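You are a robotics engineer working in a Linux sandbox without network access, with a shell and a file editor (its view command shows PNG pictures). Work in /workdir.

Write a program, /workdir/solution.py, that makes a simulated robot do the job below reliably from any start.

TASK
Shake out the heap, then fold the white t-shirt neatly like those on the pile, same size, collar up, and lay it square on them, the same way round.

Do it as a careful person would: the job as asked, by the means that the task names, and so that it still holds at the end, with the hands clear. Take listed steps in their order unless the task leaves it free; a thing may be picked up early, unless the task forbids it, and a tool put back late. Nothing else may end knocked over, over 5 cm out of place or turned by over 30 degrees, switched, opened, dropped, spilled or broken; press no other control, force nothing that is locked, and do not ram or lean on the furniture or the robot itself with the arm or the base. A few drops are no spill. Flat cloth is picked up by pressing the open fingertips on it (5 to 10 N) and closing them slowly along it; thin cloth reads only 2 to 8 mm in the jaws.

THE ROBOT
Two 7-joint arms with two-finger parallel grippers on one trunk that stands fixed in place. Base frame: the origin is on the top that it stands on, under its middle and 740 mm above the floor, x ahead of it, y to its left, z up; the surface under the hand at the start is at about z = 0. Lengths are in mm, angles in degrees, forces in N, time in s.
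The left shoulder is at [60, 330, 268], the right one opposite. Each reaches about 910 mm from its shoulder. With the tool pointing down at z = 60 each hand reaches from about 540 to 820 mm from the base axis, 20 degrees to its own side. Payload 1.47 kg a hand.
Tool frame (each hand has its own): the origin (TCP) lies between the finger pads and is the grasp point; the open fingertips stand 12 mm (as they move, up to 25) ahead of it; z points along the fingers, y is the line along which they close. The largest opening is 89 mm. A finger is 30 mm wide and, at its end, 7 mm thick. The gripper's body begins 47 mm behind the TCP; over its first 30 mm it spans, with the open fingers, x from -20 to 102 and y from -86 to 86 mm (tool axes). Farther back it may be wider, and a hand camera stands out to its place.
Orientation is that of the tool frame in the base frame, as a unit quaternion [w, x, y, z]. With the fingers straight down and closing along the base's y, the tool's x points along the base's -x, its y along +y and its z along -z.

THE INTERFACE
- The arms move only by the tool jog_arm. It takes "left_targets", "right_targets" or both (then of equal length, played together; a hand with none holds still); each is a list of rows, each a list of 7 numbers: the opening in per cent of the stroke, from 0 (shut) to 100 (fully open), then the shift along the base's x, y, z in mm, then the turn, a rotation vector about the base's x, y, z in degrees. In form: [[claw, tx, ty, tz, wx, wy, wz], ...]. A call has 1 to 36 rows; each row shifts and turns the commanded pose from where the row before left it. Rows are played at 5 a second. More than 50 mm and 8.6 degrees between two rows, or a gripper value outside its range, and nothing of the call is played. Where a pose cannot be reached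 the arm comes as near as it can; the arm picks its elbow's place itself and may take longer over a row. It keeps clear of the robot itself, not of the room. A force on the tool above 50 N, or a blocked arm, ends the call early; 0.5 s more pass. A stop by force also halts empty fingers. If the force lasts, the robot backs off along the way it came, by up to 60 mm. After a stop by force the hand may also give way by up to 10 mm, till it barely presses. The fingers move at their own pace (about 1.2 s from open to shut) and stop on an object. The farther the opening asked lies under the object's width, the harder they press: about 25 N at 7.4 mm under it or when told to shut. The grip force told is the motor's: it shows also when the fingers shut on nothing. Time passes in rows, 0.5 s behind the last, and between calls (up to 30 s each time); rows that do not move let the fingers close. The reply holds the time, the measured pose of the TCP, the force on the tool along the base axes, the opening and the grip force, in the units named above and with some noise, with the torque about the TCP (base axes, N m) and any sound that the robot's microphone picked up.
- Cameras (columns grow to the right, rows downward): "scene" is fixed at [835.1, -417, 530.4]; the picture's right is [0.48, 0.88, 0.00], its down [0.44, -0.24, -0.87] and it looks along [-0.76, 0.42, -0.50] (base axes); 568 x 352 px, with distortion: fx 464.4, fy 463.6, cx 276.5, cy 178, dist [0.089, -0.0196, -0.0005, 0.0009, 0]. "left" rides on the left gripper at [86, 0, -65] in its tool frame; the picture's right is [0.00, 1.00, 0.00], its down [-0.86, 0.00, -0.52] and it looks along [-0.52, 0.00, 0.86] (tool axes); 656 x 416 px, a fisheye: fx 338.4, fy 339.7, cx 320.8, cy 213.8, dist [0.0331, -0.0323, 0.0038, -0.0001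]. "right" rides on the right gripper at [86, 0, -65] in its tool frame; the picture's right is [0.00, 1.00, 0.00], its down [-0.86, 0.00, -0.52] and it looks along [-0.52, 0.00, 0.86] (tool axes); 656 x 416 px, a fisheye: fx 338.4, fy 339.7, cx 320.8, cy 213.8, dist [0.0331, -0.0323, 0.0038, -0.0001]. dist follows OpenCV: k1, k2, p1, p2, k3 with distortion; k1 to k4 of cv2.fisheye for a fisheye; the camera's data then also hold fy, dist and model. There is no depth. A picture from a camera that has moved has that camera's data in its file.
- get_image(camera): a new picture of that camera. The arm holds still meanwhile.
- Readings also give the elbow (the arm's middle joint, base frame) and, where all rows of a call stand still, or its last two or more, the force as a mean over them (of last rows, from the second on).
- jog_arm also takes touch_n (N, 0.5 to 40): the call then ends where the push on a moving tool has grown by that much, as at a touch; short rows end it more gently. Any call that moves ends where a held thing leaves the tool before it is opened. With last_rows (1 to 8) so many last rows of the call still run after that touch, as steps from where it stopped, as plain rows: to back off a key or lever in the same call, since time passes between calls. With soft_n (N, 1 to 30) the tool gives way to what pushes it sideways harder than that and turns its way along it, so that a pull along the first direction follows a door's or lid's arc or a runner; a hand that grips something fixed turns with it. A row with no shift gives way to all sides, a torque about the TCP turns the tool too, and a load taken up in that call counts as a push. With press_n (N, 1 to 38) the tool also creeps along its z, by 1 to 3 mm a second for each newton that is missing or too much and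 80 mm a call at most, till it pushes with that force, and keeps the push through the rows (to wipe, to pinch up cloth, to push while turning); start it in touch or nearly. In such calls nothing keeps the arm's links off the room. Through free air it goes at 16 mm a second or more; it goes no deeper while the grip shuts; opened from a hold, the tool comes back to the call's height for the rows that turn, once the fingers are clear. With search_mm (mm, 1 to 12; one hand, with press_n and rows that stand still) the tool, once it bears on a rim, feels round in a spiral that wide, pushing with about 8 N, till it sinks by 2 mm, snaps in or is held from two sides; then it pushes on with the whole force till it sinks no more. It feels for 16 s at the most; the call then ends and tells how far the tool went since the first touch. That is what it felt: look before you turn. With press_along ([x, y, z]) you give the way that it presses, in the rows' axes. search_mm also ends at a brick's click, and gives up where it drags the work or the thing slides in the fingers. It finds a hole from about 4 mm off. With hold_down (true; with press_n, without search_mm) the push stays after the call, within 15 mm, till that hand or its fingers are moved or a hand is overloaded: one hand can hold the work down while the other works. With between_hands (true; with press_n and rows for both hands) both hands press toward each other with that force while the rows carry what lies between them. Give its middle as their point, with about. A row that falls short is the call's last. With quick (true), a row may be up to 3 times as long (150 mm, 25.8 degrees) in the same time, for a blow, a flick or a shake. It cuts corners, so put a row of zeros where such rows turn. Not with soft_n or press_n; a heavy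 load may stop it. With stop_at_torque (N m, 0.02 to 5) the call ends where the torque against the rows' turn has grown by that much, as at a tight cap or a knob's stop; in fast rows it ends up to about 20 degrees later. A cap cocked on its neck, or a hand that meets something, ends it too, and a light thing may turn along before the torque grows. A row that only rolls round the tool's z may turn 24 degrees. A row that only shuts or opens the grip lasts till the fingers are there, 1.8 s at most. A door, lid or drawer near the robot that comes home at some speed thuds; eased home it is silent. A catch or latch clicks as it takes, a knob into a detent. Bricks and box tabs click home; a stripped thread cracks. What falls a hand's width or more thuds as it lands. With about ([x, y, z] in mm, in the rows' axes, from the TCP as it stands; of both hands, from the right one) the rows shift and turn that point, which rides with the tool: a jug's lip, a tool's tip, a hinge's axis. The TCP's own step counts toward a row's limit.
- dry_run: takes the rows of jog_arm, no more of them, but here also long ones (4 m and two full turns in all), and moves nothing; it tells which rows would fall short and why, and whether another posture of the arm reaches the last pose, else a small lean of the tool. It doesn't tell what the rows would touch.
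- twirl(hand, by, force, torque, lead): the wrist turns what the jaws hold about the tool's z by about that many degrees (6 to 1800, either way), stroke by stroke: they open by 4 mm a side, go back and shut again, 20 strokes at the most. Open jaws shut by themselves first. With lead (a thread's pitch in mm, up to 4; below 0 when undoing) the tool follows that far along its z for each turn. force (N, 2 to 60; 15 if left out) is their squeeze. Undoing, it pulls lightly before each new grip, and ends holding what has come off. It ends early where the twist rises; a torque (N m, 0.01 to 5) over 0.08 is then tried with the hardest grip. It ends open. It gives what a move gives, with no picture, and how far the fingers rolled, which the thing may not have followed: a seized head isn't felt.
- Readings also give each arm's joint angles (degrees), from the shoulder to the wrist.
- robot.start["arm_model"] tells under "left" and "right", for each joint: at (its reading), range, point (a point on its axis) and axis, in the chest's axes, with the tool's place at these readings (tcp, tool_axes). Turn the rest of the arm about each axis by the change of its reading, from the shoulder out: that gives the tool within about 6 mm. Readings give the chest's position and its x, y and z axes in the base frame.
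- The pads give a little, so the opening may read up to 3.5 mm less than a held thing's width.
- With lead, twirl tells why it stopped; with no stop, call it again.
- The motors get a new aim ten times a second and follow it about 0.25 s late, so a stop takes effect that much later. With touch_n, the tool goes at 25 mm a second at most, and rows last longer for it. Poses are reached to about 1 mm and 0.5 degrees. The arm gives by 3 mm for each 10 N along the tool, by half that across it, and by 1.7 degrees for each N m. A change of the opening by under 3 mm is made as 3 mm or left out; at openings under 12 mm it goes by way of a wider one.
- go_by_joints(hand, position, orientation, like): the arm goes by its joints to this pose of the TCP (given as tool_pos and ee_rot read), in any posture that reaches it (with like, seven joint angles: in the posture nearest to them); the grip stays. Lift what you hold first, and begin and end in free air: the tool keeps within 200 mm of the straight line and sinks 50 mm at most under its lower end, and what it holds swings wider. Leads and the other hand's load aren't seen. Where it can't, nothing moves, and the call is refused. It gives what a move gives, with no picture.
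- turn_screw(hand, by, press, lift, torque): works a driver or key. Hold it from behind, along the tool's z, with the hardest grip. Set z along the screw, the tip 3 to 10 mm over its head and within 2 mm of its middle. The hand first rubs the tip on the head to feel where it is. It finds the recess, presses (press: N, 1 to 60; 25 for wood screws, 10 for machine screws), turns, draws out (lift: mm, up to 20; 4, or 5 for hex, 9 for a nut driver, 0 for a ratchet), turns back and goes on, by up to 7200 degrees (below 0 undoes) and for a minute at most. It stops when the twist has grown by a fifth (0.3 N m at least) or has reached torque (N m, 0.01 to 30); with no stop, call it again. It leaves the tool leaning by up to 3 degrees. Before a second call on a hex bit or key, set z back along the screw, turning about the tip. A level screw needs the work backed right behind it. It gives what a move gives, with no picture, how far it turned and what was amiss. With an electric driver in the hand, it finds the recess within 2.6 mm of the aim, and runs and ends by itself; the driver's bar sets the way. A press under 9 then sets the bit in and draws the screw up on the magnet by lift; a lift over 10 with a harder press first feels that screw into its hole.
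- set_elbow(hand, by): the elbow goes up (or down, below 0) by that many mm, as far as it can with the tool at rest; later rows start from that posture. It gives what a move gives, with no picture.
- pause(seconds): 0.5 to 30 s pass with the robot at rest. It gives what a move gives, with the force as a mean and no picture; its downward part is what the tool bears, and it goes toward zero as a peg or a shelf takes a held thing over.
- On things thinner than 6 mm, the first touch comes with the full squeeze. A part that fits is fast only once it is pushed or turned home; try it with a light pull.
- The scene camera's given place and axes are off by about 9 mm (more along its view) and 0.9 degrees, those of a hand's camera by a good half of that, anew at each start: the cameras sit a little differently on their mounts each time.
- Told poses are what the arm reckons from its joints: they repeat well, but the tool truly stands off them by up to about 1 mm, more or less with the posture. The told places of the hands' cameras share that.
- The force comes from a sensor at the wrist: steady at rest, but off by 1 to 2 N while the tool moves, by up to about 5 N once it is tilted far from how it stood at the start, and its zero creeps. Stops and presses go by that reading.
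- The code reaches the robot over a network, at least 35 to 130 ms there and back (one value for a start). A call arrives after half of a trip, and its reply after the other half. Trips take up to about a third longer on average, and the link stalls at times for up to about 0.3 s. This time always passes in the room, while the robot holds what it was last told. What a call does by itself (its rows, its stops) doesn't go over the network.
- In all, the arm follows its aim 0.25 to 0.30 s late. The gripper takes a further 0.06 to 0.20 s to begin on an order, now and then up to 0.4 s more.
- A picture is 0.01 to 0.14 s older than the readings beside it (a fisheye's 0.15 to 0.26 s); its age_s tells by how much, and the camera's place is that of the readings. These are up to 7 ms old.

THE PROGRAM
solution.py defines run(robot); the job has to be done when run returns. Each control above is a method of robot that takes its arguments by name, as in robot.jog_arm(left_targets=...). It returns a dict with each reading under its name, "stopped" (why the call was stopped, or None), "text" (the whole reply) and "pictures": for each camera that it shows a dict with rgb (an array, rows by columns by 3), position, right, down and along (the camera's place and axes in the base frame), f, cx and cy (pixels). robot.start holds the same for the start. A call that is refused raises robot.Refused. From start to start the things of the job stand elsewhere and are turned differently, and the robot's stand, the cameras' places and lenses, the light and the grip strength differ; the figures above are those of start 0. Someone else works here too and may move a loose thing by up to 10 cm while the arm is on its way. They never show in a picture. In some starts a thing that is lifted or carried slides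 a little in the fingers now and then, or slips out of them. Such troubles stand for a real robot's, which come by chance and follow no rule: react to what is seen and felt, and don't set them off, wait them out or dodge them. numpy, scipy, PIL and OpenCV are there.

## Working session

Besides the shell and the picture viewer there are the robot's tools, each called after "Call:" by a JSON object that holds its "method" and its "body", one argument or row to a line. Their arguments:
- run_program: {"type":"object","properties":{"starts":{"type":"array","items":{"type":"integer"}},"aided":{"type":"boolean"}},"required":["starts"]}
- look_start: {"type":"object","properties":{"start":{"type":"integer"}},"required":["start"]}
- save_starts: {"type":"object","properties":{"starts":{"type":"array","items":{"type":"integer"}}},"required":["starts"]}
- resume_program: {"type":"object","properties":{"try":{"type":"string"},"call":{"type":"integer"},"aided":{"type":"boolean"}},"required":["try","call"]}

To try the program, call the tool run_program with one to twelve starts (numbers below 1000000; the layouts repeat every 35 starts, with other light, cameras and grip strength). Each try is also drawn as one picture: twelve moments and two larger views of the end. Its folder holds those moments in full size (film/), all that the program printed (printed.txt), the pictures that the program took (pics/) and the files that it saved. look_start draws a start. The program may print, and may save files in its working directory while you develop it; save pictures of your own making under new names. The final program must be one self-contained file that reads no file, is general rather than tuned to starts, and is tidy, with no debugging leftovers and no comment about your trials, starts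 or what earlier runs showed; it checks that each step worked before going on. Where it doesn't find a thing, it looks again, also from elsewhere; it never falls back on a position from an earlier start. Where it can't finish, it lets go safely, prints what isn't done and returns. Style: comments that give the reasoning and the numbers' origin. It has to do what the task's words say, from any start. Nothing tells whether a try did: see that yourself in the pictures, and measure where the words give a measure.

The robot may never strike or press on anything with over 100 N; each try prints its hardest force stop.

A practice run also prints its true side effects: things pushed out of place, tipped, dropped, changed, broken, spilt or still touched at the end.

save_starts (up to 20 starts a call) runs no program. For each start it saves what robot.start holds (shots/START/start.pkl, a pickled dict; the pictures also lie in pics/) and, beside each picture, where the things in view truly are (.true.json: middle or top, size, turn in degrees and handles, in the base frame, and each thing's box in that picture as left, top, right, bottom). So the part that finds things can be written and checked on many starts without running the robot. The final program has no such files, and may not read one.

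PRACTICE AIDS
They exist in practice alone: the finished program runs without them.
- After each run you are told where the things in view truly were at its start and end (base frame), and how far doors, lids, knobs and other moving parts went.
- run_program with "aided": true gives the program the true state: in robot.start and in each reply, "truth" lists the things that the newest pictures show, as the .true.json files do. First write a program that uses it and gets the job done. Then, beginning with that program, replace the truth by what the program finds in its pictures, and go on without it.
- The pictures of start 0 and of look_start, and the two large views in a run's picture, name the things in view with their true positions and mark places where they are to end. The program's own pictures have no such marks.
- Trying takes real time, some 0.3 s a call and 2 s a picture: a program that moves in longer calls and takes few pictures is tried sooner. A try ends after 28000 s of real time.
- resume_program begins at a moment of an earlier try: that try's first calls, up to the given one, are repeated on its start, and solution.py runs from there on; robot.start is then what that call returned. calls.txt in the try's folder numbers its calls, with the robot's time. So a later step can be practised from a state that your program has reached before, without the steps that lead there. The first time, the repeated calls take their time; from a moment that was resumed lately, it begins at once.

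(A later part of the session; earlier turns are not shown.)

```bash
cd /workdir; cat src/10_*.py src/20_*.py
```

```text
from collections import namedtuple
from contextlib import suppress
from functools import cache
from heapq import heappop, heappush
from itertools import accumulate, islice, product, takewhile

import cv2
import numpy as np
from scipy import ndimage as ndi
from scipy.optimize import least_squares
from scipy.spatial.transform import Rotation

HANDS = ("left", "right")
OTHER = {"left": "right", "right": "left"}


class Trouble(Exception):
    """A step did not work; the shirt may be in any state and has to be looked at again."""


class Missed(Trouble):
    """A pinch took nothing, so the shirt still lies as it did."""


class Slipped(Trouble):
    """Cloth left the jaws."""


class GiveUp(Exception):
    """The job cannot be finished."""


def way(angle):
    """Unit vector on the table for an angle in degrees."""
    a = np.radians(angle)
    return np.stack([np.cos(a), np.sin(a)], -1)


def angle_of(v):
    v = np.asarray(v)
    return np.degrees(np.arctan2(v[..., 1], v[..., 0]))


def wrap(angle, period=360):
    return (angle + period / 2) % period - period / 2


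def norm(v):
    return np.linalg.norm(v, axis=-1)


def unit(v):
    return v / (norm(v)[..., None] + 1e-9)


# ---------------------------------------------------------------- pictures, as maps of the table
CELL = 2.0          # mm; about one pixel of a hand camera from the viewing height
GRID = np.stack(np.meshgrid(np.arange(-320, 1000, CELL), np.arange(-900, 900, CELL), indexing="ij"), -1)
# The table right in front of the robot, where its colour is sampled.
MIDDLE = (np.abs(GRID[..., 0] - 330) < 220) & (np.abs(GRID[..., 1]) < 380)


def sample(layer, points):
    """A map's values at points on the table."""
    at = (np.asarray(points, float) - GRID[0, 0]) / CELL
    values = ndi.map_coordinates(layer, at.reshape(-1, 2).T, output=float, order=1, mode="nearest")
    return values.reshape(at.shape[:-1])


def painted(polygon):
    """The map that is true inside a polygon."""
    layer = np.zeros(GRID.shape[:2], np.uint8)
    corners = (np.asarray(polygon) - GRID[0, 0])[:, ::-1] / CELL
    return cv2.fillPoly(layer, [np.round(16 * corners).astype(np.int32)], 1, shift=4) > 0


def depth_in(mask):
    """Signed distance (mm) from a mask's edge, positive inside."""
    inside, outside = (cv2.distanceTransform(m.astype(np.uint8), cv2.DIST_L2, 5) for m in (mask, ~mask))
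    return CELL * (inside - outside - 0.5 * np.sign(inside - outside))


def opened(mask, radius):
    """The mask without what is narrower than a disc of this radius (mm)."""
    size = 2 * int(radius / CELL) + 1
    disc = cv2.getStructuringElement(cv2.MORPH_ELLIPSE, (size, size))
    return cv2.morphologyEx(mask.astype(np.uint8), cv2.MORPH_OPEN, disc) > 0


def patches(mask, least=0.0):
    """The connected parts of at least this area (mm²), the largest first."""
    count, labels, stats, _ = cv2.connectedComponentsWithStats(mask.astype(np.uint8))
    areas = stats[1:, cv2.CC_STAT_AREA] * CELL ** 2
    return [labels == k + 1 for k in np.argsort(-areas) if areas[k] >= least]


def outline(mask):
    """Points along the outer edge of a mask."""
    edges = cv2.findContours(mask.astype(np.uint8), cv2.RETR_EXTERNAL, cv2.CHAIN_APPROX_NONE)[0]
    return max(edges, key=len)[:, 0, ::-1] * CELL + GRID[0, 0]


def hull(points):
    return cv2.convexHull(np.asarray(points, np.float32))[:, 0].astype(float)


class Frame:
    """Axes on the table: v runs along `angle`, u to the left of it."""

    def __init__(self, origin, angle):
        self.origin, self.angle = np.asarray(origin, float), float(angle)
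        self.along, self.side = way(angle), way(angle + 90)

    def at(self, u, v):
        u, v = np.broadcast_arrays(u, v)
        return self.origin + u[..., None] * self.side + v[..., None] * self.along

    def of(self, points):
        offset = np.asarray(points) - self.origin
        return offset @ self.side, offset @ self.along


class Shot:
    """A hand camera's picture. `mount` corrects the camera's told place (mm) and axes (degrees)."""

    def __init__(self, picture, poses, hand, mount):
        self.picture, self.poses, self.hand = picture, poses, hand
        self.told_axes = np.array([picture["right"], picture["down"], picture["along"]], float)
        self.place, self.axes = self.camera(mount)
        self.clear = self.unhidden(poses)

    def camera(self, mount):
        turn = Rotation.from_rotvec(mount[3:], degrees=True).as_matrix()
        return self.picture["position"] + mount[:3] @ self.told_axes, turn @ self.told_axes

    def remounted(self, mount):
        return Shot(self.picture, self.poses, self.hand, mount)

    def pixels(self, points):
        """OpenCV's fisheye model."""
        p, k = self.picture, self.picture["dist"]
        local = (points - self.place) @ self.axes.T
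        off_axis = norm(local[..., :2]) + 1e-9
        t = np.minimum(np.arctan2(off_axis, local[..., 2]), 1.3)
        bent = t * np.polyval([k[3], k[2], k[1], k[0], 1], t * t)
        return local[..., :2] * (bent / off_axis)[..., None] * [p["f"], p["fy"]] + [p["cx"], p["cy"]]

    def unhidden(self, poses):
        """The pixels that show neither the lens's rim nor the robot, which is as white as the shirt."""
        p = self.picture
        rows, columns = np.indices(p["rgb"].shape[:2])
        clear = (np.hypot(columns - p["cx"], rows - p["cy"]) < p["f"]).astype(np.uint8)
        balls = [([0, 0, z], MAST_RADIUS) for z in range(0, 400, 30)]
        for hand in HANDS:
            balls += [([*SHOULDER[hand][:2], z], 64 + z / 10) for z in range(0, 300, 30)]
            pose = poses[hand][None]
            arm = list(zip(arm_balls(hand, pose, *elbow_up(hand, pose)[:2])[0], BALL_RADII + 6))
            balls += arm[:5] if hand == self.hand else arm
        tool = rotation(poses[self.hand])
        balls += [(tcp_at(poses[self.hand]) + tool.apply([x, side * (51 + 0.18 * back), 7 - back]), 7.5 + 0.2 * back)
                  for side in (-1, 1) for back in range(0, 50, 6) for x in (-9, 0, 9)]      # the open fingers
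        for centre, radius in balls:
            centre = np.asarray(centre, float)
            if unit(centre - self.place) @ self.axes[2] > 0.3:
                size = p["f"] * np.arcsin(min(1, radius / norm(centre - self.place)))
                cv2.circle(clear, self.pixels(centre).astype(int).tolist(), int(1.1 * size), 0, -1)
        return clear

    def from_above(self, height):
        """Log colour of the plane at this height, and where that plane is in view."""
        points = np.concatenate([GRID, np.full(GRID.shape[:2] + (1,), height)], -1)
        at = self.pixels(points).astype(np.float32)
        colour = cv2.remap(self.picture["rgb"], at, None, cv2.INTER_CUBIC).astype(np.float32)
        seen = cv2.remap(self.clear, at, None, cv2.INTER_NEAREST) > 0
        return np.log(cv2.GaussianBlur(colour, (0, 0), 0.7) + 4), seen


class Map:
    """A shot seen from above, its colours taken relative to the bare table's.

    That cancels exposure, colour cast and the fall of the light, which differ between cameras."""

    def __init__(self, shot, height, table=MIDDLE):
        self.shot, self.height = shot, height
        colour, self.seen = shot.from_above(height)
        x, y = (GRID[..., 0] - 350) / 400, GRID[..., 1] / 500
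        terms = np.stack([np.ones_like(x), x, y, x * x, x * y, y * y], -1)
        used = (table & self.seen)[::4, ::4]
        known, values = terms[::4, ::4][used], colour[::4, ::4][used]
        # The table is darker than the shirts, so the fit starts from the darker samples.
        level, tint = values.mean(1), values[:, 0] - values[:, 2]
        low, high = np.percentile(level, [8, 45])
        bare = (level > low) & (level < high) & (np.abs(tint - np.median(tint)) < 0.1)
        for tolerance, order in ((0.2, 1), (0.15, 3), (0.12, 3), (0.1, 6), (0.09, 6), (0.08, 6)):
            fit = np.linalg.lstsq(known[bare, :order], values[bare], rcond=None)[0]
            bare = (np.abs(values - known[:, :order] @ fit) < tolerance).all(1)
        relative = colour - terms @ fit
        self.light = relative.min(-1)                       # table 0, grey shirt 0.3, white shirt 0.6
        self.warmth = relative[..., 0] - relative[..., 2]   # print -0.6, basket -0.45, wall 0.2, floor 0.43
        self.blue = self.seen & (self.warmth < -0.3)
```

```bash
cd /workdir; cat src/30_*.py src/35_*.py
```

```text
# ---------------------------------------------------------------- the table and what stands on it
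PILE_TOP = 40.0     # two folded shirts; the cameras' fit and a touch before laying refine it


def table_outline(shots):
    """The table is the even, colourless ground; wall and floor are both warmer in tint."""
    found = np.zeros_like(MIDDLE)
    for shot in shots:
        table = MIDDLE
        for _ in range(2):      # the second pass takes the table's colour from all of it
            view = Map(shot, 0, table)
            even = np.abs(cv2.GaussianBlur(view.warmth, (0, 0), 2)) < 0.085
            parts = patches(opened(view.seen & even & (np.abs(view.light) < 0.3), 14))
            if not parts:
                raise Trouble("the table is not to be seen")
            table = max(parts, key=lambda part: (part & MIDDLE).sum())
        found |= table
    return cv2.approxPolyDP(hull(GRID[found]).astype(np.float32), 8, True)[:, 0].astype(float)


class Pile:
    """The top shirt of the pile: its frame lies at its middle, with v toward the collar."""

    def __init__(self, frame, width, length, ink, light):
        self.frame, self.width, self.length, self.ink, self.light = frame, width, length, ink, light
        self.hand = min(HANDS, key=lambda hand: norm(frame.origin - SHOULDER[hand][:2]))

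    def corners(self, margin=0.0):
        return self.frame.at(np.array([-1, 1, 1, -1]) * (self.width / 2 + margin),
                             np.array([-1, -1, 1, 1]) * (self.length / 2 + margin))


def print_dots(shot, near):
    """Middles of the dots of the pile's print, which is expected about `near`."""
    colour, seen = shot.from_above(PILE_TOP)
    area = norm(GRID - near) < 85
    if seen[area].mean() < 0.6:
        return np.zeros((0, 2))
    blueness = colour[..., 2] - colour[..., 0]
    blueness -= np.median(blueness[area & seen])
    dots = []
    for dot in patches((blueness > 0.22) & area & seen, 30):
        wider = ndi.binary_dilation(dot, iterations=2)
        if (area & seen)[wider].all():          # a dot that is cut off has no true middle
            weight = np.maximum(blueness - 0.1, 0) * wider
            dots.append(np.tensordot(weight, GRID, 2) / weight.sum())
    return np.reshape(dots, (-1, 2))


def find_pile(view, table):
    """An evenly grey rectangle with a blue print; the print lies toward the folded end."""
    inked = ndi.binary_dilation(view.blue, iterations=3)
    for dot in patches(view.blue & table, 200):
        if dot.sum() * CELL ** 2 > 2500:        # that is the basket
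            continue
        around = (norm(GRID - GRID[dot].mean(0)) < 60) & view.seen & ~inked
        if around.sum() < 1000:
            continue
        low, level, high = np.percentile(view.light[around], [20, 50, 80])
        if level < 0.12 or high - low > 0.15:   # bare table, or the folds of the heap
            continue
        cloth = view.seen & (view.light > level / 2) & (view.light < level + 0.2)
        cloth = ndi.binary_closing(cloth | (inked & (norm(GRID - GRID[dot].mean(0)) < 70)), iterations=3)
        for top in patches(opened(ndi.binary_fill_holes(cloth), 14), 30000):
            _, sides, turn = cv2.minAreaRect(outline(top).astype(np.float32))
            if not (top & dot).any() or top.sum() * CELL ** 2 < 0.85 * sides[0] * sides[1]:
                continue
            middle, ink = GRID[top].mean(0), GRID[top & view.blue].mean(0)
            to_collar = angle_of(middle - ink)
            frame, width, length = squared(top, Frame(middle, to_collar + wrap(turn - to_collar, 90)))
            if max(width, length) < 330:
                return Pile(frame, width, length, ink, level)
    return None


def pile_under(view, white, pile):
    """The pile's frame where the white shirt covers most of it: the nearest to the known one
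    that takes in all the grey that shows, and nothing of the table."""
    near = view.seen & (depth_in(white) < -6) & (norm(GRID - pile.frame.origin) < 300)
    grey = GRID[opened(near & (np.abs(view.light - pile.light) < 0.09) & (view.warmth < 0.12), 6)]
    bare = GRID[opened(near & (np.abs(view.light) < pile.light / 3), 6)]

    def moved(values):
        return Frame(pile.frame.origin + values[:2], pile.frame.angle + values[2])

    def misfit(values):
        out = [np.maximum(np.abs(u) - pile.width / 2, np.abs(v) - pile.length / 2)
               for u, v in map(moved(values).of, (grey, bare))]
        return np.concatenate([np.maximum(out[0] - 3, 0), np.maximum(-out[1] - 3, 0), values * [1, 1, 3]])

    # Shadows and the pile's sides blur its edge by up to 12 mm; only a wide strip beyond that counts.
    say('  under', int((misfit(np.zeros(3)) > 9).sum() * CELL ** 2))
    if (misfit(np.zeros(3)) > 9).sum() * CELL ** 2 < 1200:
        return pile.frame
    return moved(least_squares(misfit, np.zeros(3), loss="soft_l1", f_scale=5).x)


def extent(mask, frame, stations, across=True):
    """Where the mask begins and ends, along u at these v (or along v at these u)."""
    run = np.arange(-600, 600.0)
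    grid = (run[None], np.asarray(stations, float)[:, None])
    inside = sample(mask, frame.at(*(grid if across else grid[::-1]))) > 0.5
    met = np.where(inside.any(1), 0, np.nan)
    return met + run[inside.argmax(1)], met + run[::-1][inside[:, ::-1].argmax(1)]


def squared(mask, frame, reach=70):
    """Centres a frame on a roughly rectangular mask and turns it to its long sides."""
    stations = np.arange(-reach, reach + 1, 5.0)
    for _ in range(2):
        middle = np.mean(extent(mask, frame, stations), 0)
        met = np.isfinite(middle)
        slope, shift = np.polyfit(stations[met], middle[met], 1)
        start, end = (np.nanmedian(k) for k in extent(mask, frame, stations, across=False))
        frame = Frame(frame.at(shift, (start + end) / 2), frame.angle + np.degrees(np.arctan(slope)))
    left, right = extent(mask, frame, stations)
    return frame, np.nanmedian(right - left), end - start


def camera_mount(sightings):
    """Fits a hand camera's true place to its sightings of the print's dots, [(shot, dots)].

    The told place is off by some 5 mm and 0.5 degrees, which makes 12 mm on the table. With
    the true one, the dots come out at the same points from wherever they are seen. Gives None
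    if they don't, as when the pile was moved meanwhile."""
    first = sightings[0][1]
    start = np.column_stack([first, np.full(len(first), PILE_TOP)])
    rays = []
    for shot, dots in sightings:
        shifted = dots - dots.mean(0) + first.mean(0)
        matched = dots[norm(first[:, None] - shifted).argmin(1)]
        rays.append(unit((np.column_stack([matched, start[:, 2]]) - shot.place) @ shot.axes.T))

    def misfit(values):
        mount, rise, shifts = values[:6], values[6], values[7:].reshape(-1, 2)
        points = start + np.column_stack([shifts, np.full(len(start), rise)])
        errors = [mount / [4, 4, 9, 0.5, 0.5, 0.5], [rise / 10]]
        for (shot, _), ray in zip(sightings, rays):
            place, axes = shot.camera(mount)
            errors.append((unit((points - place) @ axes.T) - ray).ravel() / 0.002)  # 0.7 pixels
        return np.concatenate(errors)

    fit = least_squares(misfit, np.zeros(7 + first.size))
    FITS.append(fit)
    return fit.x[:6] if np.abs(fit.fun[7:]).max() < 4 else None


FITS = []


class Room:
    """The table, the walls at its edges, the basket and the pile."""

    def __init__(self, shots):
        corners = table_outline(shots)
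        self.table = painted(corners)
        self.on_table = depth_in(self.table)
        views = [Map(shot, 0, self.table) for shot in shots]
        self.walls = [wall for a, b in zip(corners, np.roll(corners, -1, 0))
                      for wall in self.wall_at(a, b, corners.mean(0), views)]
        # Nothing is known of the room behind the table, so that is shunned like a wall.
        self.walls.append((way(180), max(-corners[:, 0].min(), 115)))       # 115: the robot's own feet
        # The basket's rim is displaced outward in these maps, so its patch covers all of it.
        basket = np.zeros_like(self.table)
        for view in views:
            for patch in patches(opened(view.blue & (self.on_table > -40), 10), 5000):
                basket |= painted(hull(GRID[patch]))
        self.off_basket = -depth_in(basket) if basket.any() else np.full(basket.shape, 999.0)
        self.off_pile = np.full(basket.shape, 999.0)
        self.pile = self.off_tall = self.free = self.airy = self.workable = None
        self.places = self.stations = self.landings = None      # see Job.plan_ahead
        self.shunned = []       # poses at which a move or a pinch has failed

    @staticmethod
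    def wall_at(a, b, middle, views):
        """A wall at a long edge of the table shows as a light, slightly warm strip beyond it.

        The floor is much warmer (0.38 and up), and what lies below the table is darker."""
        outward = way(angle_of(b - a) + 90)
        outward *= np.sign((a - middle) @ outward)
        if norm(b - a) < 250 or max(SHOULDER[hand][:2] @ outward for hand in HANDS) > a @ outward - 160:
            return []           # the arms could not work with a wall that near
        beyond = np.linspace(a, b, 40)[:, None] + np.arange(20, 90, 10)[:, None] * outward
        seen, warmth, light = np.array([[sample(layer, beyond) for layer in (view.seen, view.warmth, view.light)]
                                        for view in views]).swapaxes(0, 1)
        shown = (seen > 0.5) & (warmth > 0.1)       # not so where the arms or the basket hide the edge
        if shown.any(0).mean() < 0.35 or np.median(warmth[shown]) > 0.34 or np.median(light[shown]) < -0.08:
            return []
        return [(outward, a @ outward - 10)]        # switches stand out from it

    def set_pile(self, pile):
        """Notes the pile, and with it how much room there is (mm) at each point of the table."""
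        self.pile = pile
        self.off_pile = -depth_in(painted(pile.corners(8)))
        reach = [norm(GRID - SHOULDER[hand][:2]) for hand in HANDS]
        self.off_tall = np.minimum.reduce([reach[0] - 65, reach[1] - 65, norm(GRID) - MAST_RADIUS,
                                           self.gap(GRID, 0 * reach[0])])
        # Where cloth may lie: a little of it may reach past an open edge.
        self.free = np.minimum.reduce([self.on_table + 45, self.off_pile, self.off_tall])
        # Where it may hang: over the table, in case it slips out.
        self.airy = np.minimum(self.on_table + 30, self.off_tall)
        # Where it can be pinched: an upright hand needs 70 mm round it, 100 mm next to a
        # shoulder, and reaches 715 mm.
        nearer = np.minimum(*reach)
        self.workable = np.minimum.reduce([self.on_table - 5, self.off_pile - 15, self.off_tall - 70,
                                           nearer - 165, 715 - nearer, GRID[..., 0] - 60])

    def gap(self, flat, height):
        """Distance of points from the walls and the basket (100 mm high)."""
        basket = np.hypot(np.maximum(sample(self.off_basket, flat), 0), np.maximum(height - 100, 0))
        return np.minimum.reduce([basket] + [offset - flat @ outward for outward, offset in self.walls])

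    def over_pile(self, flat, height):
        return np.hypot(np.maximum(sample(self.off_pile, flat), 0), np.maximum(height - PILE_TOP, 0))


# ---------------------------------------------------------------- the white shirt
# One half of the spread shirt, u across it and v from the hem toward the collar, as measured
# in pictures: hem corner, armpit, the two ends of the cuff, shoulder, neck.
HALF_SHIRT = np.array([[176, 0], [176, 280], [215, 295], [215, 385], [150, 437], [55, 478]], float)
SHIRT = np.vstack([HALF_SHIRT, HALF_SHIRT[::-1] * [-1, 1]])
HALF_BODY, SHIRT_LENGTH = 176.0, 478.0


class Cloth:
    """The white shirt's outline, as it lies on the table."""

    def __init__(self, view, room, stacked=False):
        self.view, self.room = view, room
        # The pile's top is seen beyond its foot; there, only what is whiter than it counts.
        pile = room.pile.corners(8)
        on_pile = painted(hull([*pile, *self.projected(pile, PILE_TOP, view.height)]))
        on_pile |= stacked
        allowed = view.seen & (room.on_table > -30) & (room.off_tall > 0)
        lit = allowed & (view.light > 0.22) & (view.warmth < 0.25)
        white = opened(lit & ((view.light > room.pile.light + 0.14) | ~on_pile), 3)
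        blue = view.blue & allowed & (stacked | ~on_pile)
        parts = patches(ndi.binary_closing(white | blue, iterations=3), 6000)
        if not parts:
            raise Trouble("the white shirt is not to be seen")
        if stacked:     # its shaded rim is as dark as the grey shirt, which shows as wider strips
            lit &= ~opened(lit & ~painted(hull(GRID[white & (depth_in(parts[0]) > -50)])), 6)
            parts = patches(opened(lit, 3) | parts[0])
        self.mask = ndi.binary_fill_holes(parts[0])
        self.points, self.edge = GRID[self.mask], outline(self.mask)
        self.middle, self.depth = self.points.mean(0), depth_in(self.mask)
        self.ink = GRID[blue & (self.depth > 2)]
        self.hidden = GRID[(self.depth < 0) & (self.depth > -6) & ~view.seen]      # where it may go on unseen

    def projected(self, points, height, onto):
        """Where the camera's rays through points at one height meet another height."""
        camera = self.view.shot.place
        return camera[:2] + (points - camera[:2]) * (camera[2] - onto) / (camera[2] - height)

    def outward(self, point):
        """The direction in which the outline points at one of its points."""
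        return angle_of(point - self.points[norm(self.points - point) < 55].mean(0))

    def farthest(self, direction):
        """The outline's outermost point in a direction; of a blunt end, its middle."""
        reach = self.edge @ way(direction)
        close = self.edge[(reach > reach.max() - 4) & (norm(self.edge - self.edge[reach.argmax()]) < 50)]
        return self.edge[norm(self.edge - close.mean(0)).argmin()]

    def tips(self):
        """The parts that stick out, the most pointed and farthest out first."""
        found = []
        for point in (self.farthest(direction) for direction in range(0, 360, 15)):
            filled = (norm(self.points - point) < 55).sum() * CELL ** 2 / (np.pi * 55 ** 2)
            # On the side turned from the camera, a heap's top is seen beyond its foot.
            averted = max(0, (point - self.view.shot.place[:2]) @ way(self.outward(point)))
            found.append((norm(point - self.middle) - 200 * filled - 0.1 * averted, point))
        tips = []
        for _, point in sorted(found, key=lambda item: -item[0]):
            if all(norm(point - other) > 45 for other in tips):
                tips.append(point)
        return tips

    def sleeve(self, laid):
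        """The tip most likely to be a sleeve, of those that trail behind a laying's line: it is
        narrow, and the outline has a bay (the armpit) within 90 to 160 mm of it."""
        bay = sample(depth_in(painted(hull(self.edge))), self.edge)
        nearness = np.interp(norm(self.edge[:, None] - self.edge), [90, 160], [1, 0])
        filled = sample(ndi.gaussian_filter(self.mask * 1.0, 26 / CELL), self.edge)
        behind = laid.of(self.edge)[1].max() - laid.of(self.edge)[1]
        likeness = (np.minimum(bay, 40) * nearness).max(1) - bay - 60 * filled + 0.03 * behind
        return self.edge[np.argmax(likeness - 1000 * (behind < 110))]

    def spot(self, tip, inset=14.0):
        """Where and along which direction to pinch a tip."""
        direction = self.outward(tip)
        point, ground = tip - inset * way(direction), 0.0
        raised_point = self.projected(point, self.view.height, PILE_TOP + 10)
        if sample(self.room.off_pile, raised_point) < 0:
            point, ground = raised_point, PILE_TOP + 10
        return Spot(point, direction, ground, (0, -30, 30, 90))

    def spots_on_pile(self):
        """Lying on the pile, the shirt is taken from above; fingers at its edge would push the pile."""
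        pile = self.room.pile.frame
        return [Spot(point, pile.angle + 90, PILE_TOP + 20, (0, -30, 30, 90)) for point in pile.at([0, 0], [60, 0])
                if sample(self.depth, self.projected(point, PILE_TOP + 20, self.view.height)) > 35]

    def side(self, frame, side, stations):
        """How far the outline lies to one side (1 or -1) of a frame's v axis, at these v."""
        return side * extent(self.mask, frame, stations)[(side + 1) // 2]

    def ends(self, frame, stations):
        """The v at which the outline begins and ends, at these u."""
        return extent(self.mask, frame, stations, across=False)

    def along_sides(self, shirt, sides, last):
        """The frame, turned and shifted to the mean line of these sides from the hem up to
        v = `last`; and how far they stray from that line, as rows of u."""
        stations = np.arange(25, last, 15.0)
        for _ in range(3):
            edges = np.array([side * self.side(shirt, side, stations) for side in sides])
            met = np.isfinite(edges).all(0)
            if met.sum() < 8:
                raise Trouble("the shirt is not where it was left")
            slope, shift = np.polyfit(stations[met], edges.mean(0)[met], 1)
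            start = np.nanmedian(self.ends(shirt, shift - 100 * np.mean(sides) + np.arange(-60, 61, 10))[0])
            shirt = Frame(shirt.at(shift + slope * start, start), shirt.angle + np.degrees(np.arctan(slope)))
        return shirt, edges

    def neck(self, shirt):
        """The point midway between the collar's tips, which stand out from the shoulders."""
        u, v = shirt.of(self.edge)
        tips = [np.argmax(np.where(np.abs(side * u - 55) < 42, v + 0.2 * side * u, -np.inf)) for side in (1, -1)]
        return self.edge[tips].mean(0)

    def longer(self, shirt):
        """By how much the neck lies farther from the hem than a spread shirt has it."""
        return shirt.of(self.neck(shirt))[1] - SHIRT_LENGTH

    def lies_flat(self, shirt):
        """Whether hem, sides, shoulders and neck lie where a spread shirt has them; sleeves may
        lie as they like, since they are folded in."""
        longer = self.longer(shirt)
        half = np.vstack([np.linspace(*pair, 8) for pair in (
            ([10, 0], [160, 0]), ([HALF_BODY, 15], [HALF_BODY, 255]), ([110, 454 + longer], [55, 478 + longer]))])
        off = np.abs(sample(self.depth, shirt.at(half[:, 0] * [[1], [-1]], half[:, 1])))
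        # A shoulder that is tucked under would make the folded shirt thick and wide there.
        shoulders = sample(self.depth, shirt.at([140, -140], 441 + longer))
        say('   flat?', float(np.percentile(off, 90)), float(off.max()), float(longer), shoulders)
        return np.percentile(off, 90) < 13 and off.max() < 20 and shoulders.min() > -19 and -10 < longer < 22

    def hem_spots(self, shirt):
        """The hem's corners, to be pinched across the hem, just inside both edges."""
        spots = []
        for side in (1, -1):
            near = self.edge[norm(self.edge - shirt.at(side * HALF_BODY, 0)) < 90]
            u, v = shirt.of(near[np.argmax(near @ (side * shirt.side - shirt.along))])
            u = side * (np.fmin(self.side(shirt, side, [v + 25])[0], abs(u) + 10) - 17)
            spots.append(Spot(shirt.at(u, np.fmax(self.ends(shirt, [u - 8 * side])[0][0], v - 10) + 1), shirt.angle))
        return spots


def find_hem(cloth, laid):
    """The end of the cloth that looks most like the hem: a straight edge and two square sides.

    Gives its frame (origin at the hem's middle, v into the shirt) and the share of those
    three edges that the outline follows. After a laying, it lies across that laying's frame."""
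    across, up = np.linspace(-0.9, 0.9, 21), np.arange(15, 211, 15.0)

    def edges(half):
        return np.concatenate([across * half, 0 * up + half, 0 * up - half]), np.concatenate([0 * across, up, up])

    def misfit(values):
        return sample(cloth.depth, Frame(values[:2], values[2]).at(*edges(values[3])))

    guesses = []
    shifts = np.stack(np.meshgrid(np.arange(-96, 97, 12.0), np.arange(-6, 80, 12.0)), -1).reshape(-1, 2)
    for angle in (a for a in range(0, 360, 5) if not laid or abs(wrap(a - laid.angle, 180)) < 36):
        frame = Frame(cloth.middle, angle)
        origins = frame.at(shifts[:, 0], frame.of(cloth.edge)[1].min() + shifts[:, 1])
        off = sample(cloth.depth, origins[:, None] + Frame([0, 0], angle).at(*edges(HALF_BODY - 5)))
        cost = np.minimum(np.abs(off), 30).mean(1)
        guesses.append((cost.min(), angle, origins[cost.argmin()]))
    found = []
    for _, angle, origin in sorted(guesses, key=lambda guess: guess[0]):
        if len(found) < 4 and all(abs(wrap(angle - other.angle)) > 40 for other, _ in found):
            # Soft pleats make the body narrower, by up to 30 mm; it is never much wider.
            fit = least_squares(misfit, [*origin, angle, HALF_BODY - 5], loss="cauchy", f_scale=6,
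                                bounds=([-np.inf] * 3 + [HALF_BODY - 15], [np.inf] * 3 + [HALF_BODY + 4])).x
            found.append((Frame(fit[:2], fit[2]), np.mean(np.exp(-(misfit(fit) / 14) ** 2))))
    return max(found, key=lambda hem: hem[1])


class Folded:
    """The measures of the folded shirt, whose collar is expected to point about along `angle`.

    Its frame lies at its middle, with v toward the collar."""

    def __init__(self, cloth, angle):
        angle += wrap(cv2.minAreaRect(cloth.edge.astype(np.float32))[2] - angle, 90)
        self.cloth = cloth
        self.frame, self.width, self.length = squared(cloth.mask, Frame(cloth.middle, angle))
        self.ends = cloth.ends(self.frame, np.array([1, -1]) * (self.width / 2 - 30))[1]
        if np.isnan(self.ends).any():
            raise Trouble("the shirt has lost its shape")
        u, v = self.frame.of(cloth.edge)
        self.reach = self.length / 2 + v.max()
        say('  folded', self.frame.origin, self.frame.angle, self.width, self.length, 'ends', self.ends, 'ink', len(cloth.ink), np.array(self.frame.of(cloth.ink.mean(0))) if len(cloth.ink) else '', 'widths', np.diff(extent(cloth.mask, self.frame, np.arange(-100, 101, 25)), axis=0))

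    def find_holds(self, deeper):
        """Where the fingers go at the open end's corners: from beyond the outline to well within
        both shoulders and hem. The shoulders end 128 mm from the print's middle. The hem may lie
        hidden; by way of the fold, it ends 312 mm from there."""
        ink, outer = self.frame.of(self.cloth.ink.mean(0))[1], self.ends + 9
        middle = np.minimum(np.minimum(outer - 29, (outer + ink + 128 - 30) / 2), 312 - ink - self.length - 14) - deeper
        self.gape = np.clip(2 * (outer - middle).max(), 58, 82)
        self.holds = middle - self.gape / 2

    def roughness(self):
        """How much the shading varies over 2 cm, away from edges, collar and print. It is under
        0.03 where the cloth is smooth and over 0.05 where it has folds."""
        view = self.cloth.view
        plain = (self.cloth.depth > 14) & (self.frame.of(GRID)[1] < self.length / 2 - 80) & (depth_in(view.blue) < -10)
        fine, coarse = (ndi.gaussian_filter(view.light * plain, blur / CELL)[plain]
                        / ndi.gaussian_filter(plain * 1.0, blur / CELL)[plain] for blur in (4, 20))
        return np.std(fine - coarse)

    def faults(self, pile, slack=0):
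        """What keeps it from being folded neatly, like the pile's shirts.

        Sizes may differ by 25 mm, of which 5 are kept for errors; they count from the middle
        between the pile's median edges and its bulges. Parts may stick out by 15 mm."""
        cloth, stations = self.cloth, np.linspace(-1, 1, 41)
        if len(cloth.ink) * CELL ** 2 < 800:        # the whole print shows as 1200 to 2000 mm²
            raise Trouble("the front of the shirt is not on top")
        # An edge is taken where a third of it reaches, so the neck's dip does not count.
        right, left = extent(cloth.mask, self.frame, stations * (self.length / 2 - 12))
        fold, collar = cloth.ends(self.frame, stations * (self.width / 2 - 12))
        edges = np.nanpercentile([left, -right, collar, -fold], 67, axis=1)
        u, v = self.frame.of(cloth.edge)
        outermost = np.array([u.max(), -u.min(), v.max(), -v.min()])
        width, length = edges.reshape(2, 2).sum(1)
        say('  p67', float(width), float(length), 'box', np.ptp(u), np.ptp(v), 'out', outermost - edges, 'fill', len(cloth.points) * CELL ** 2 / (np.ptp(u) * np.ptp(v)), 'rough', 1000 * self.roughness())
        checks = {"its width is off": abs(width - pile.width - 6) < 20 + slack and np.ptp(u) < pile.width + 32 + slack,
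                  "its length is off": abs(length - pile.length - 9) < 20 + slack,
                  "something sticks out": (outermost - edges).max() < 15 + slack,
                  "it is not square": len(cloth.points) * CELL ** 2 > 0.82 * np.ptp(u) * np.ptp(v),
                  "it is not smooth": self.roughness() < 0.042,
                  "its front is not in the middle": abs(self.frame.of(cloth.ink.mean(0))[0]) < 25}
        return [fault for fault, fine in checks.items() if not fine]

    def off_edges(self, pile):
        """How far it is from the pile's four edges, at the worst. The pile's shirts bulge some
        5 mm beyond their median edges, and the collar's tips 11."""
        u, v = pile.frame.of(self.cloth.edge)
        off = np.array([u.max(), -u.min(), v.max(), -v.min()]) - np.repeat([pile.width, pile.length], 2) / 2 - [5, 5, 11, 5]
        say('  off', off, 'turn', wrap(self.frame.angle - pile.frame.angle), np.array(pile.frame.of(self.frame.origin)))
        return np.abs(off).max()
```

```bash
cd /workdir; cat src/40_*.py src/50_*.py
```

```text
# ---------------------------------------------------------------- the arms, as a model
# A pose is [x, y, z, yaw, lean_x, lean_y]. At yaw 0 the jaws close along y and the camera
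# sits on the -x side; the lean tips the fingers toward +x and +y by so many degrees.
# The hand leans about its fingertips, so x, y, z is the TCP's place only while it is upright.

SHOULDER = {"left": np.array([60.0, 330.0, 268.0]), "right": np.array([60.0, -330.0, 268.0])}
# Link lengths from robot.start["arm_model"]: shoulder to elbow, elbow to wrist, and from
# the wrist along and across the tool to the TCP. The wrist's roll axis stands 12.7 degrees
# off the line from the elbow.
UPPER_ARM, FOREARM, TOOL_ALONG, TOOL_ACROSS, FOREARM_KINK = 297.7, 351.2, 247.0, 76.0, 12.7
TIPS = 22.0                     # from the TCP to where the fingertips hold cloth
WRIST_RANGE = (148.0, 636.0)    # from the shoulder; the joints end at about 130 and 649
ROLL_RANGE = 160.0              # the last joint ends at 175
MAST_RADIUS = 40.0              # the post between the arms
# Balls that cover an arm. Those of the two long links are given along the link and toward
# the outside of the elbow's bend, those of the hand in the tool's axes; the last is the radius.
UPPER_BALLS = np.array([[100, 18, 62], [205, 37, 52], [UPPER_ARM, 0, 62]])
FOREARM_BALLS = np.array([[70, 55, 50], [165, 42, 48], [260, 20, 48], [FOREARM, 0, 54]])
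HAND_BALLS = np.array([[0, 0, -247, 50], [0, 0, -190, 46], [0, 0, -140, 46],    # flange, force sensor
                       [0, 36, -85, 42], [0, -36, -85, 42], [90, 0, -78, 36],   # body, camera
                       [0, 18, -5, 24], [0, -18, -5, 24]], float)               # half-open fingers
BALL_RADII = np.concatenate([balls[:, -1] for balls in (UPPER_BALLS, FOREARM_BALLS, HAND_BALLS)])
ARM_BALLS = len(UPPER_BALLS) + len(FOREARM_BALLS)
# How far apart the balls of the two arms must stay; the robot keeps wider of an upper arm.
BALLS_APART = np.add.outer(*[BALL_RADII + 30 * (np.arange(len(BALL_RADII)) < 2)] * 2)


def rotation(pose):
    pose = np.asarray(pose, float)
    zero = np.zeros_like(pose[..., 0])
    lean = Rotation.from_rotvec(np.stack([pose[..., 5], -pose[..., 4], zero], -1), degrees=True)
    yaw = Rotation.from_rotvec(np.stack([zero, zero, pose[..., 3]], -1), degrees=True)
    return lean * yaw * Rotation.from_quat([0, 1, 0, 0])


def tcp_at(poses):
    return poses[..., :3] - TIPS * (rotation(poses).apply([0, 0, 1]) + [0, 0, 1])


def heading(hand, point):
    return angle_of(np.asarray(point)[..., :2] - SHOULDER[hand][:2])


def pose_of(hand, place, turned):
    """The inverse of `rotation`, for a TCP at this place."""
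    tool = turned.apply([0, 0, 1])
    lean = unit(tool[:2]) * np.degrees(np.arccos(np.clip(-tool[2], -1, 1)))
    yaw = -angle_of((rotation([0, 0, 0, 0, *lean]).inv() * turned).apply([1, 0, 0]))
    middle = heading(hand, place - TOOL_ALONG * tool) + 180
    return np.array([*(place + TIPS * (tool + [0, 0, 1])), middle + wrap(yaw - middle), *lean])


def turn_between(first, second, axis):
    return np.degrees(np.arctan2(np.sum(np.cross(first, second) * axis, 1), np.sum(first * second, 1)))


def elbow_up(hand, poses):
    """Elbow and wrist for each pose when the elbow is at its highest, and the reach to spare."""
    camera_side, _, tool = rotation(poses).as_matrix().transpose(2, 0, 1)
    flange = tcp_at(poses) - TOOL_ALONG * tool - SHOULDER[hand]
    out = unit(flange * [1, 1, 0])
    side = np.cross(out, [0, 0, 1])
    across = unit(np.cross(side, tool))
    for _ in range(2):          # the wrist's offset turns with the forearm, so go round twice
        wrist = flange - TOOL_ACROSS * across
        span, along = norm(wrist), unit(wrist)
        foot = np.clip((span ** 2 + UPPER_ARM ** 2 - FOREARM ** 2) / (2 * span), -UPPER_ARM, UPPER_ARM)
        rise = np.sqrt(UPPER_ARM ** 2 - foot ** 2)
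        elbow = foot[:, None] * along + rise[:, None] * unit(np.cross(side, along))
        forearm = unit(wrist - elbow)
        roll_axis = forearm - np.tan(np.radians(FOREARM_KINK)) * np.cross(side, forearm)
        across = unit(unit(roll_axis - np.sum(roll_axis * tool, 1)[:, None] * tool) + 0.5 * across)
    roll = poses[:, 3] - 180 - angle_of(out)
    roll += wrap(turn_between(camera_side, across, tool) - roll)
    # The joints spin where the wrist is straight, or right over the shoulder.
    spare = np.minimum.reduce([span - WRIST_RANGE[0], WRIST_RANGE[1] - span, 3 * (ROLL_RANGE - np.abs(roll)),
                               3 * (turn_between(tool, roll_axis, side) - 12), np.sum(wrist * out, 1) - 80])
    return elbow + SHOULDER[hand], wrist + SHOULDER[hand], spare


def arm_balls(hand, poses, elbow, wrist):
    upper, fore = unit(elbow - SHOULDER[hand]), unit(wrist - elbow)
    hinge = unit(np.cross(upper, fore))
    return np.concatenate([
        SHOULDER[hand] + UPPER_BALLS[:, :2] @ np.stack([upper, np.cross(upper, hinge)], 1),
        elbow[:, None] + FOREARM_BALLS[:, :2] @ np.stack([fore, np.cross(fore, hinge)], 1),
        tcp_at(poses)[:, None] + HAND_BALLS[:, :3] @ rotation(poses).inv().as_matrix()], 1)


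def room_for(hand, poses, room, posture=None):
    """For each pose, the least gap (mm) of one arm to its own limits, the robot's fixed parts
    and the room; and its balls. The posture is (elbows, wrists, reach to spare)."""
    shape, poses = poses.shape[:-1], poses.reshape(-1, 6)
    elbow, wrist, spare = posture or elbow_up(hand, poses)
    balls = arm_balls(hand, poses, elbow, wrist)
    flat, height = balls[..., :2], balls[..., 2]
    gaps = [norm(flat) - MAST_RADIUS, room.gap(flat, height), room.over_pile(flat, height)]
    # The columns that carry the arms, with the margins that the robot itself keeps from them.
    own = np.hypot(norm(flat - SHOULDER[hand][:2]), np.maximum(height - SHOULDER[hand][2], 0)) - 68
    own[:, :ARM_BALLS] = np.inf         # the arm grows out of this one
    other = np.hypot(norm(flat - SHOULDER[OTHER[hand]][:2]), np.maximum(height - 380, 0))
    gaps += [own, other - np.interp(height, [100, 220], [68, 108])]
    gap = (np.minimum.reduce(gaps) - BALL_RADII).min(1)
    over_table = (height - BALL_RADII)[:, :-2].min(1)
    gap = np.minimum.reduce([gap, spare + 7, over_table])
    return gap.reshape(shape), balls.reshape(*shape, len(BALL_RADII), 3)


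def between(left, right):
    """The gap between two arms, given as their balls."""
    squares = ((left ** 2).sum(-1)[..., None] + (right ** 2).sum(-1)[..., None, :]
               - 2 * left @ np.swapaxes(right, -1, -2))
    return (np.sqrt(np.maximum(squares, 0)) - BALLS_APART).min((-2, -1))


def clearance(tracks, room, postures=None):
    """The least gap at each row of the hands' tracks; a track of one pose is a hand at rest."""
    gaps, balls = zip(*(room_for(hand, tracks[hand], room, postures and postures[hand]) for hand in HANDS))
    return np.minimum.reduce([between(*balls)] + [gap for gap in gaps if len(gap) > 1])


def eased(hand, poses, room):
    """The poses, leaning toward or away from the shoulder as little as gives the arm room."""
    eased_poses = np.array(poses, float)
    poses = eased_poses.reshape(-1, 6)
    tight = room_for(hand, poses, room)[0] < 20
    if tight.any():
        extra = np.arange(-54, 85, 6.0)
        tried = np.repeat(poses[tight, None], len(extra), 1)
        tried[..., 4:] += extra[:, None] * way(heading(hand, tried))
        worth = np.minimum(room_for(hand, tried, room)[0], 20) - 0.3 * np.abs(extra)
        poses[tight] = tried[np.arange(len(tried)), worth.argmax(1)]
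    return eased_poses


def yaws_for(hand, point, closing):
    """The hand's yaws that close the jaws along this direction."""
    middle = heading(hand, point) + 180
    off = wrap(closing - 90 - middle, 180)
    return [middle + k for k in (off, off - np.copysign(180, off)) if abs(k) < ROLL_RANGE]


def tracks_through(start, stops, step=46.0):
    """Rows for both hands from their start poses through the stops ({hand: pose} each)."""
    now = {hand: np.array(start[hand], float) for hand in HANDS}
    tracks = {hand: [now[hand]] for hand in HANDS}
    moved = {hand for stop in stops for hand in stop}
    for stop in stops:
        change = {hand: np.asarray(stop.get(hand, now[hand]), float) - now[hand] for hand in moved}
        # a row may shift by 50 mm and turn by 8.6 degrees, a quick one by three times that
        count = max(max(norm(d[:3]) / step, norm(d[3:]) / (7.5 if step < 50 else 24)) for d in change.values())
        count = max(1, int(np.ceil(count)))
        for hand, d in change.items():
            tracks[hand] += [now[hand] + d * k / count for k in range(1, count + 1)]
            now[hand] = now[hand] + d
    return {hand: np.array(track) for hand, track in tracks.items()}


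class Chain:
    """An arm's seven joints. It follows rows with the least motion of the joints, whereby its
    elbow strays from the highest place, which the plans assume."""

    def __init__(self, hand, model):
        self.hand, chest = hand, SHOULDER[hand] * [0, 0, 1]
        self.at, self.limits = np.array(model["at"], float), np.array(model["range"], float)
        self.points, self.axes = model["point"] + chest, unit(np.array(model["axis"], float))
        self.tcp, self.tool = model["tcp"] + chest, np.transpose(model["tool_axes"])

    def placed(self, angles):
        """The joints' points and axes, the TCP and the tool's axes at these joint angles."""
        turn, shift, points, axes = np.eye(3), np.zeros(3), [], []
        for point, axis, angle in zip(self.points, self.axes, np.radians(angles - self.at)):
            points.append(turn @ point + shift)
            axes.append(turn @ axis)
            turn = turn @ cv2.Rodrigues(axis * angle)[0]
            shift = points[-1] - turn @ point
        return np.array(points), np.array(axes), turn @ self.tcp + shift, turn @ self.tool

    def toward(self, angles, pose, rounds=3, used=np.ones((7, 1))):
        """The nearest joint angles that reach a pose (Gauss-Newton; a radian counts as 200 mm)."""
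        place, goal = tcp_at(pose), rotation(pose).as_matrix()
        for _ in range(rounds):
            points, axes, tcp, tool = self.placed(angles)
            error = np.append(place - tcp, 200 * cv2.Rodrigues(goal @ tool.T)[0])
            effect = used * np.hstack([np.cross(axes, tcp - points), 200 * axes])
            change = np.degrees(effect @ np.linalg.solve(effect.T @ effect + 100 * np.eye(6), error))
            angles = angles + change * 20 / max(20, np.abs(change).max())
        return angles

    def posture(self, series):
        """The elbows, wrists and room to the joints' ends for a series of joint angles.

        A third joint at 35 degrees counts as no room left, since from there on it strays fast."""
        points = np.array([self.placed(angles)[0] for angles in series])
        to_end = np.minimum(series - self.limits[:, 0], self.limits[:, 1] - series).min(1)
        return points[:, 3], points[:, 5], np.minimum(3 * (to_end - 4), np.maximum(35 - np.abs(series[:, 2]), -10))

    def follow(self, angles, track):
        """The postures along a track of rows."""
        return self.posture(np.array(list(accumulate(track, self.toward, initial=angles))[1:]))

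    def sweep(self, begin, end):
        """The poses and postures on the way from one set of joint angles to another."""
        series = np.linspace(begin, end, 3 + int(np.abs((end - begin)[:6]).max() / 7 + abs(end[6] - begin[6]) / 30))
        poses = [pose_of(self.hand, tcp, Rotation.from_matrix(tool)) for *_, tcp, tool in map(self.placed, series)]
        return np.array(poses), self.posture(series)

    def angles_for(self, pose, third=0.0):
        """The joint angles for a pose, given the third; with none, the elbow is at its highest."""
        out, mirror = heading(self.hand, pose), np.sign(SHOULDER[self.hand][1])
        guess = np.array([-mirror * out, -20, third, 110, 0, 70, mirror * (pose[3] - 180 - out)])
        return self.toward(guess, pose, 15, 1 - np.eye(7)[:, [2]])


# ---------------------------------------------------------------- moving
VIEW = {"left": np.array([340.0, 190, 630, 180, 28, 0]), "right": np.array([340.0, -190, 630, 180, 28, 0])}
STILL = [0.0] * 6
STROKE = 89.0       # mm between the open fingers
FREE_AIR = 55.0     # a TCP this high has its fingertips over spread cloth


class Arms:
    """Plays planned poses as rows and keeps the newest readings."""

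    def __init__(self, robot):
        self.robot, self.reading, self.room = robot, dict(robot.start), None
        self.claw = {hand: 100.0 for hand in HANDS}
        self.chains = {hand: Chain(hand, robot.start["arm_model"][hand]) for hand in HANDS}

    def call(self, control, **arguments):
        reply = getattr(self.robot, control)(**arguments)
        self.reading.update(reply)
        return reply

    def pose(self, hand):
        return pose_of(hand, np.array(self.reading[hand + "_tool_pos"], float),
                       Rotation.from_quat(np.roll(self.reading[hand + "_ee_rot"], -1)))

    def poses(self):
        return {hand: self.pose(hand) for hand in HANDS}

    def angles(self, hand):
        return np.array(self.reading[hand + "_joint angles"], float)

    def force(self, hand):
        return np.array(self.reading[hand + "_contact_force"], float)

    def holds(self, hand, least=1.0):
        """Pinched cloth reads 2 to 8 mm, a bunch of it a little more."""
        return self.claw[hand] == 0 and least < self.reading[hand + "_width"] < 20

    def picture(self, hand):
        return self.call("get_image", camera=hand)["pictures"][hand]

    def jog(self, steps, **options):
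        """Plays {hand: rows without the claw}."""
        for first in range(0, len(next(iter(steps.values()))), 36):
            targets = {hand + "_targets": [[float(k) for k in (self.claw[hand], *row)]
                                           for row in rows[first:first + 36]]
                       for hand, rows in steps.items()}
            reply = self.call("jog_arm", **targets, **options)
            if "left the tool" in (reply["stopped"] or ""):
                raise Slipped("the shirt slipped out of a hand")
            if reply["stopped"] or "out of reach" in reply["text"]:
                raise Trouble(f"a move ended early ({reply['stopped'] or 'out of reach'})")

    def set_claws(self, hands, claw, **options):
        self.claw.update({hand: claw for hand in hands})
        self.jog({hand: [STILL] for hand in hands}, **options)

    def move(self, stops, step=46.0):
        """Goes through the stops by rows, halting to reset the elbows before they stray into anything.

        That takes free air, so the way back up from a low end is looked at as well."""
        moving, start, least, quick = list(stops[-1]), self.poses(), 0, step > 50
        rows = len(tracks_through(start, stops, step)[moving[0]]) - 1
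        back_up = {hand: eased(hand, [*pose[:2], max(pose[2], HOVER), *pose[3:]], self.room) for hand, pose in stops[-1].items()}
        tracks = tracks_through(start, [*stops, back_up], step)
        while rows:
            wanted = np.minimum(clearance(tracks, self.room), 15) - 10
            if least:
                self.reset_elbows(tracks, wanted)
            gaps = clearance(tracks, self.room, self.postures(tracks))
            tight = np.flatnonzero(gaps < wanted)
            halts = [k for k in range(least, 1 if quick else rows) if all(tracks[hand][k, 2] > FREE_AIR for hand in moving)]
            count = max((k for k in halts if k < tight[0]), default=halts[0]) if halts and len(tight) else rows
            rows, least = rows - count, 2
            if gaps[:count + 1].min() < min(gaps[0], 0) - 20:
                raise Trouble("an arm would touch something")
            steps = {}
            for hand in moving:
                track, tracks[hand] = tracks[hand][:count + 1], tracks[hand][count:]
                steps[hand] = [[*(tcp_at(b) - tcp_at(a)), *(rotation(b) * rotation(a).inv()).as_rotvec(degrees=True)]
                               for a, b in zip(track, track[1:])]
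            self.jog(steps, quick=quick)

    def postures(self, tracks):
        return {hand: self.chains[hand].follow(self.angles(hand), tracks[hand]) for hand in HANDS}

    def reset_elbows(self, tracks, wanted):
        """Swings the elbows to where the coming rows, most of all the next ones, get the wanted gaps."""
        def lack(postures):
            return np.maximum(wanted - clearance(tracks, self.room, postures), 0) @ 0.85 ** np.arange(len(wanted))

        for hand in HANDS:
            chain, pose, postures = self.chains[hand], self.pose(hand), self.postures(tracks)
            lacks = {}
            for third in (0, -12, 12, -24, 24):
                angles = chain.angles_for(pose, third)
                swing, posture = chain.sweep(self.angles(hand), angles)
                lacks[third] = (lack({**postures, hand: chain.follow(angles, tracks[hand])})
                                - 2 * min(room_for(hand, swing, self.room, posture)[0].min(), 0))
            if pose[2] > FREE_AIR and min(lacks.values()) < 0.7 * lack(postures):
                with suppress(self.robot.Refused):
                    self.go_by_joints(hand, pose, min(lacks, key=lacks.get))

    def go_by_joints(self, hand, pose, third=0.0):
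        reply = self.call("go_by_joints", hand=hand, position=tcp_at(pose).tolist(),
                          orientation=np.roll(rotation(pose).as_quat(), 1).tolist(),
                          like=self.chains[hand].angles_for(pose, third).tolist())
        if reply["stopped"]:
            raise Trouble(f"a move ended early ({reply['stopped']})")

    def travel(self, goal):
        """Takes the hands through free air to {hand: pose}, where their elbows are on top."""
        refused = []
        for attempt in range(6):
            moves = route(self.chains, {hand: self.angles(hand) for hand in HANDS}, self.poses(), goal,
                          self.room, refused)
            try:
                for hand, pose in moves or []:
                    self.go_by_joints(hand, pose)
                if moves is not None:
                    return
            except self.robot.Refused:
                refused.append(np.append(self.pose(hand), pose))
            if moves is None or attempt % 2:
                self.back_off()
        raise Trouble("no clear way for the arms")

    def back_off(self):
        """Shifts each hand a little, level or upward, to where its arm has the most room."""
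        shifts = np.array([[*(80 * way(a)), rise, 0, 0, 0] for a in range(0, 360, 30) for rise in (0, 60)])
        for hand in HANDS:
            poses = self.poses()
            ends = poses[hand] + shifts
            gaps = [clearance({**{other: pose[None] for other, pose in poses.items()},
                               hand: np.linspace(poses[hand], end, 4)}, self.room) for end in ends]
            best = np.argmax([gap[1:].min() + gap[-1] for gap in gaps])
            if gaps[best][0] < min(gaps[best][-1], 60):
                with suppress(Trouble):
                    self.move([{hand: ends[best]}])

    def rise(self, hands):
        """Takes those of the hands that are low straight up, clear of the cloth."""
        low = {hand: pose for hand, pose in self.poses().items() if hand in hands and pose[2] < HOVER + 20}
        if low:
            self.move([{hand: eased(hand, [*pose[:2], max(pose[2] + 60, HOVER), *pose[3:]], self.room)
                        for hand, pose in low.items()}])

    def take_view_posture(self):
        """The arms start with the last joint at its end; this puts it in mid range."""
        for order in (HANDS, HANDS[::-1]):
            with suppress(self.robot.Refused):
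                for hand in order:
                    self.go_by_joints(hand, VIEW[hand])
                return
        raise GiveUp("the arms cannot be raised for a look at the table")
```

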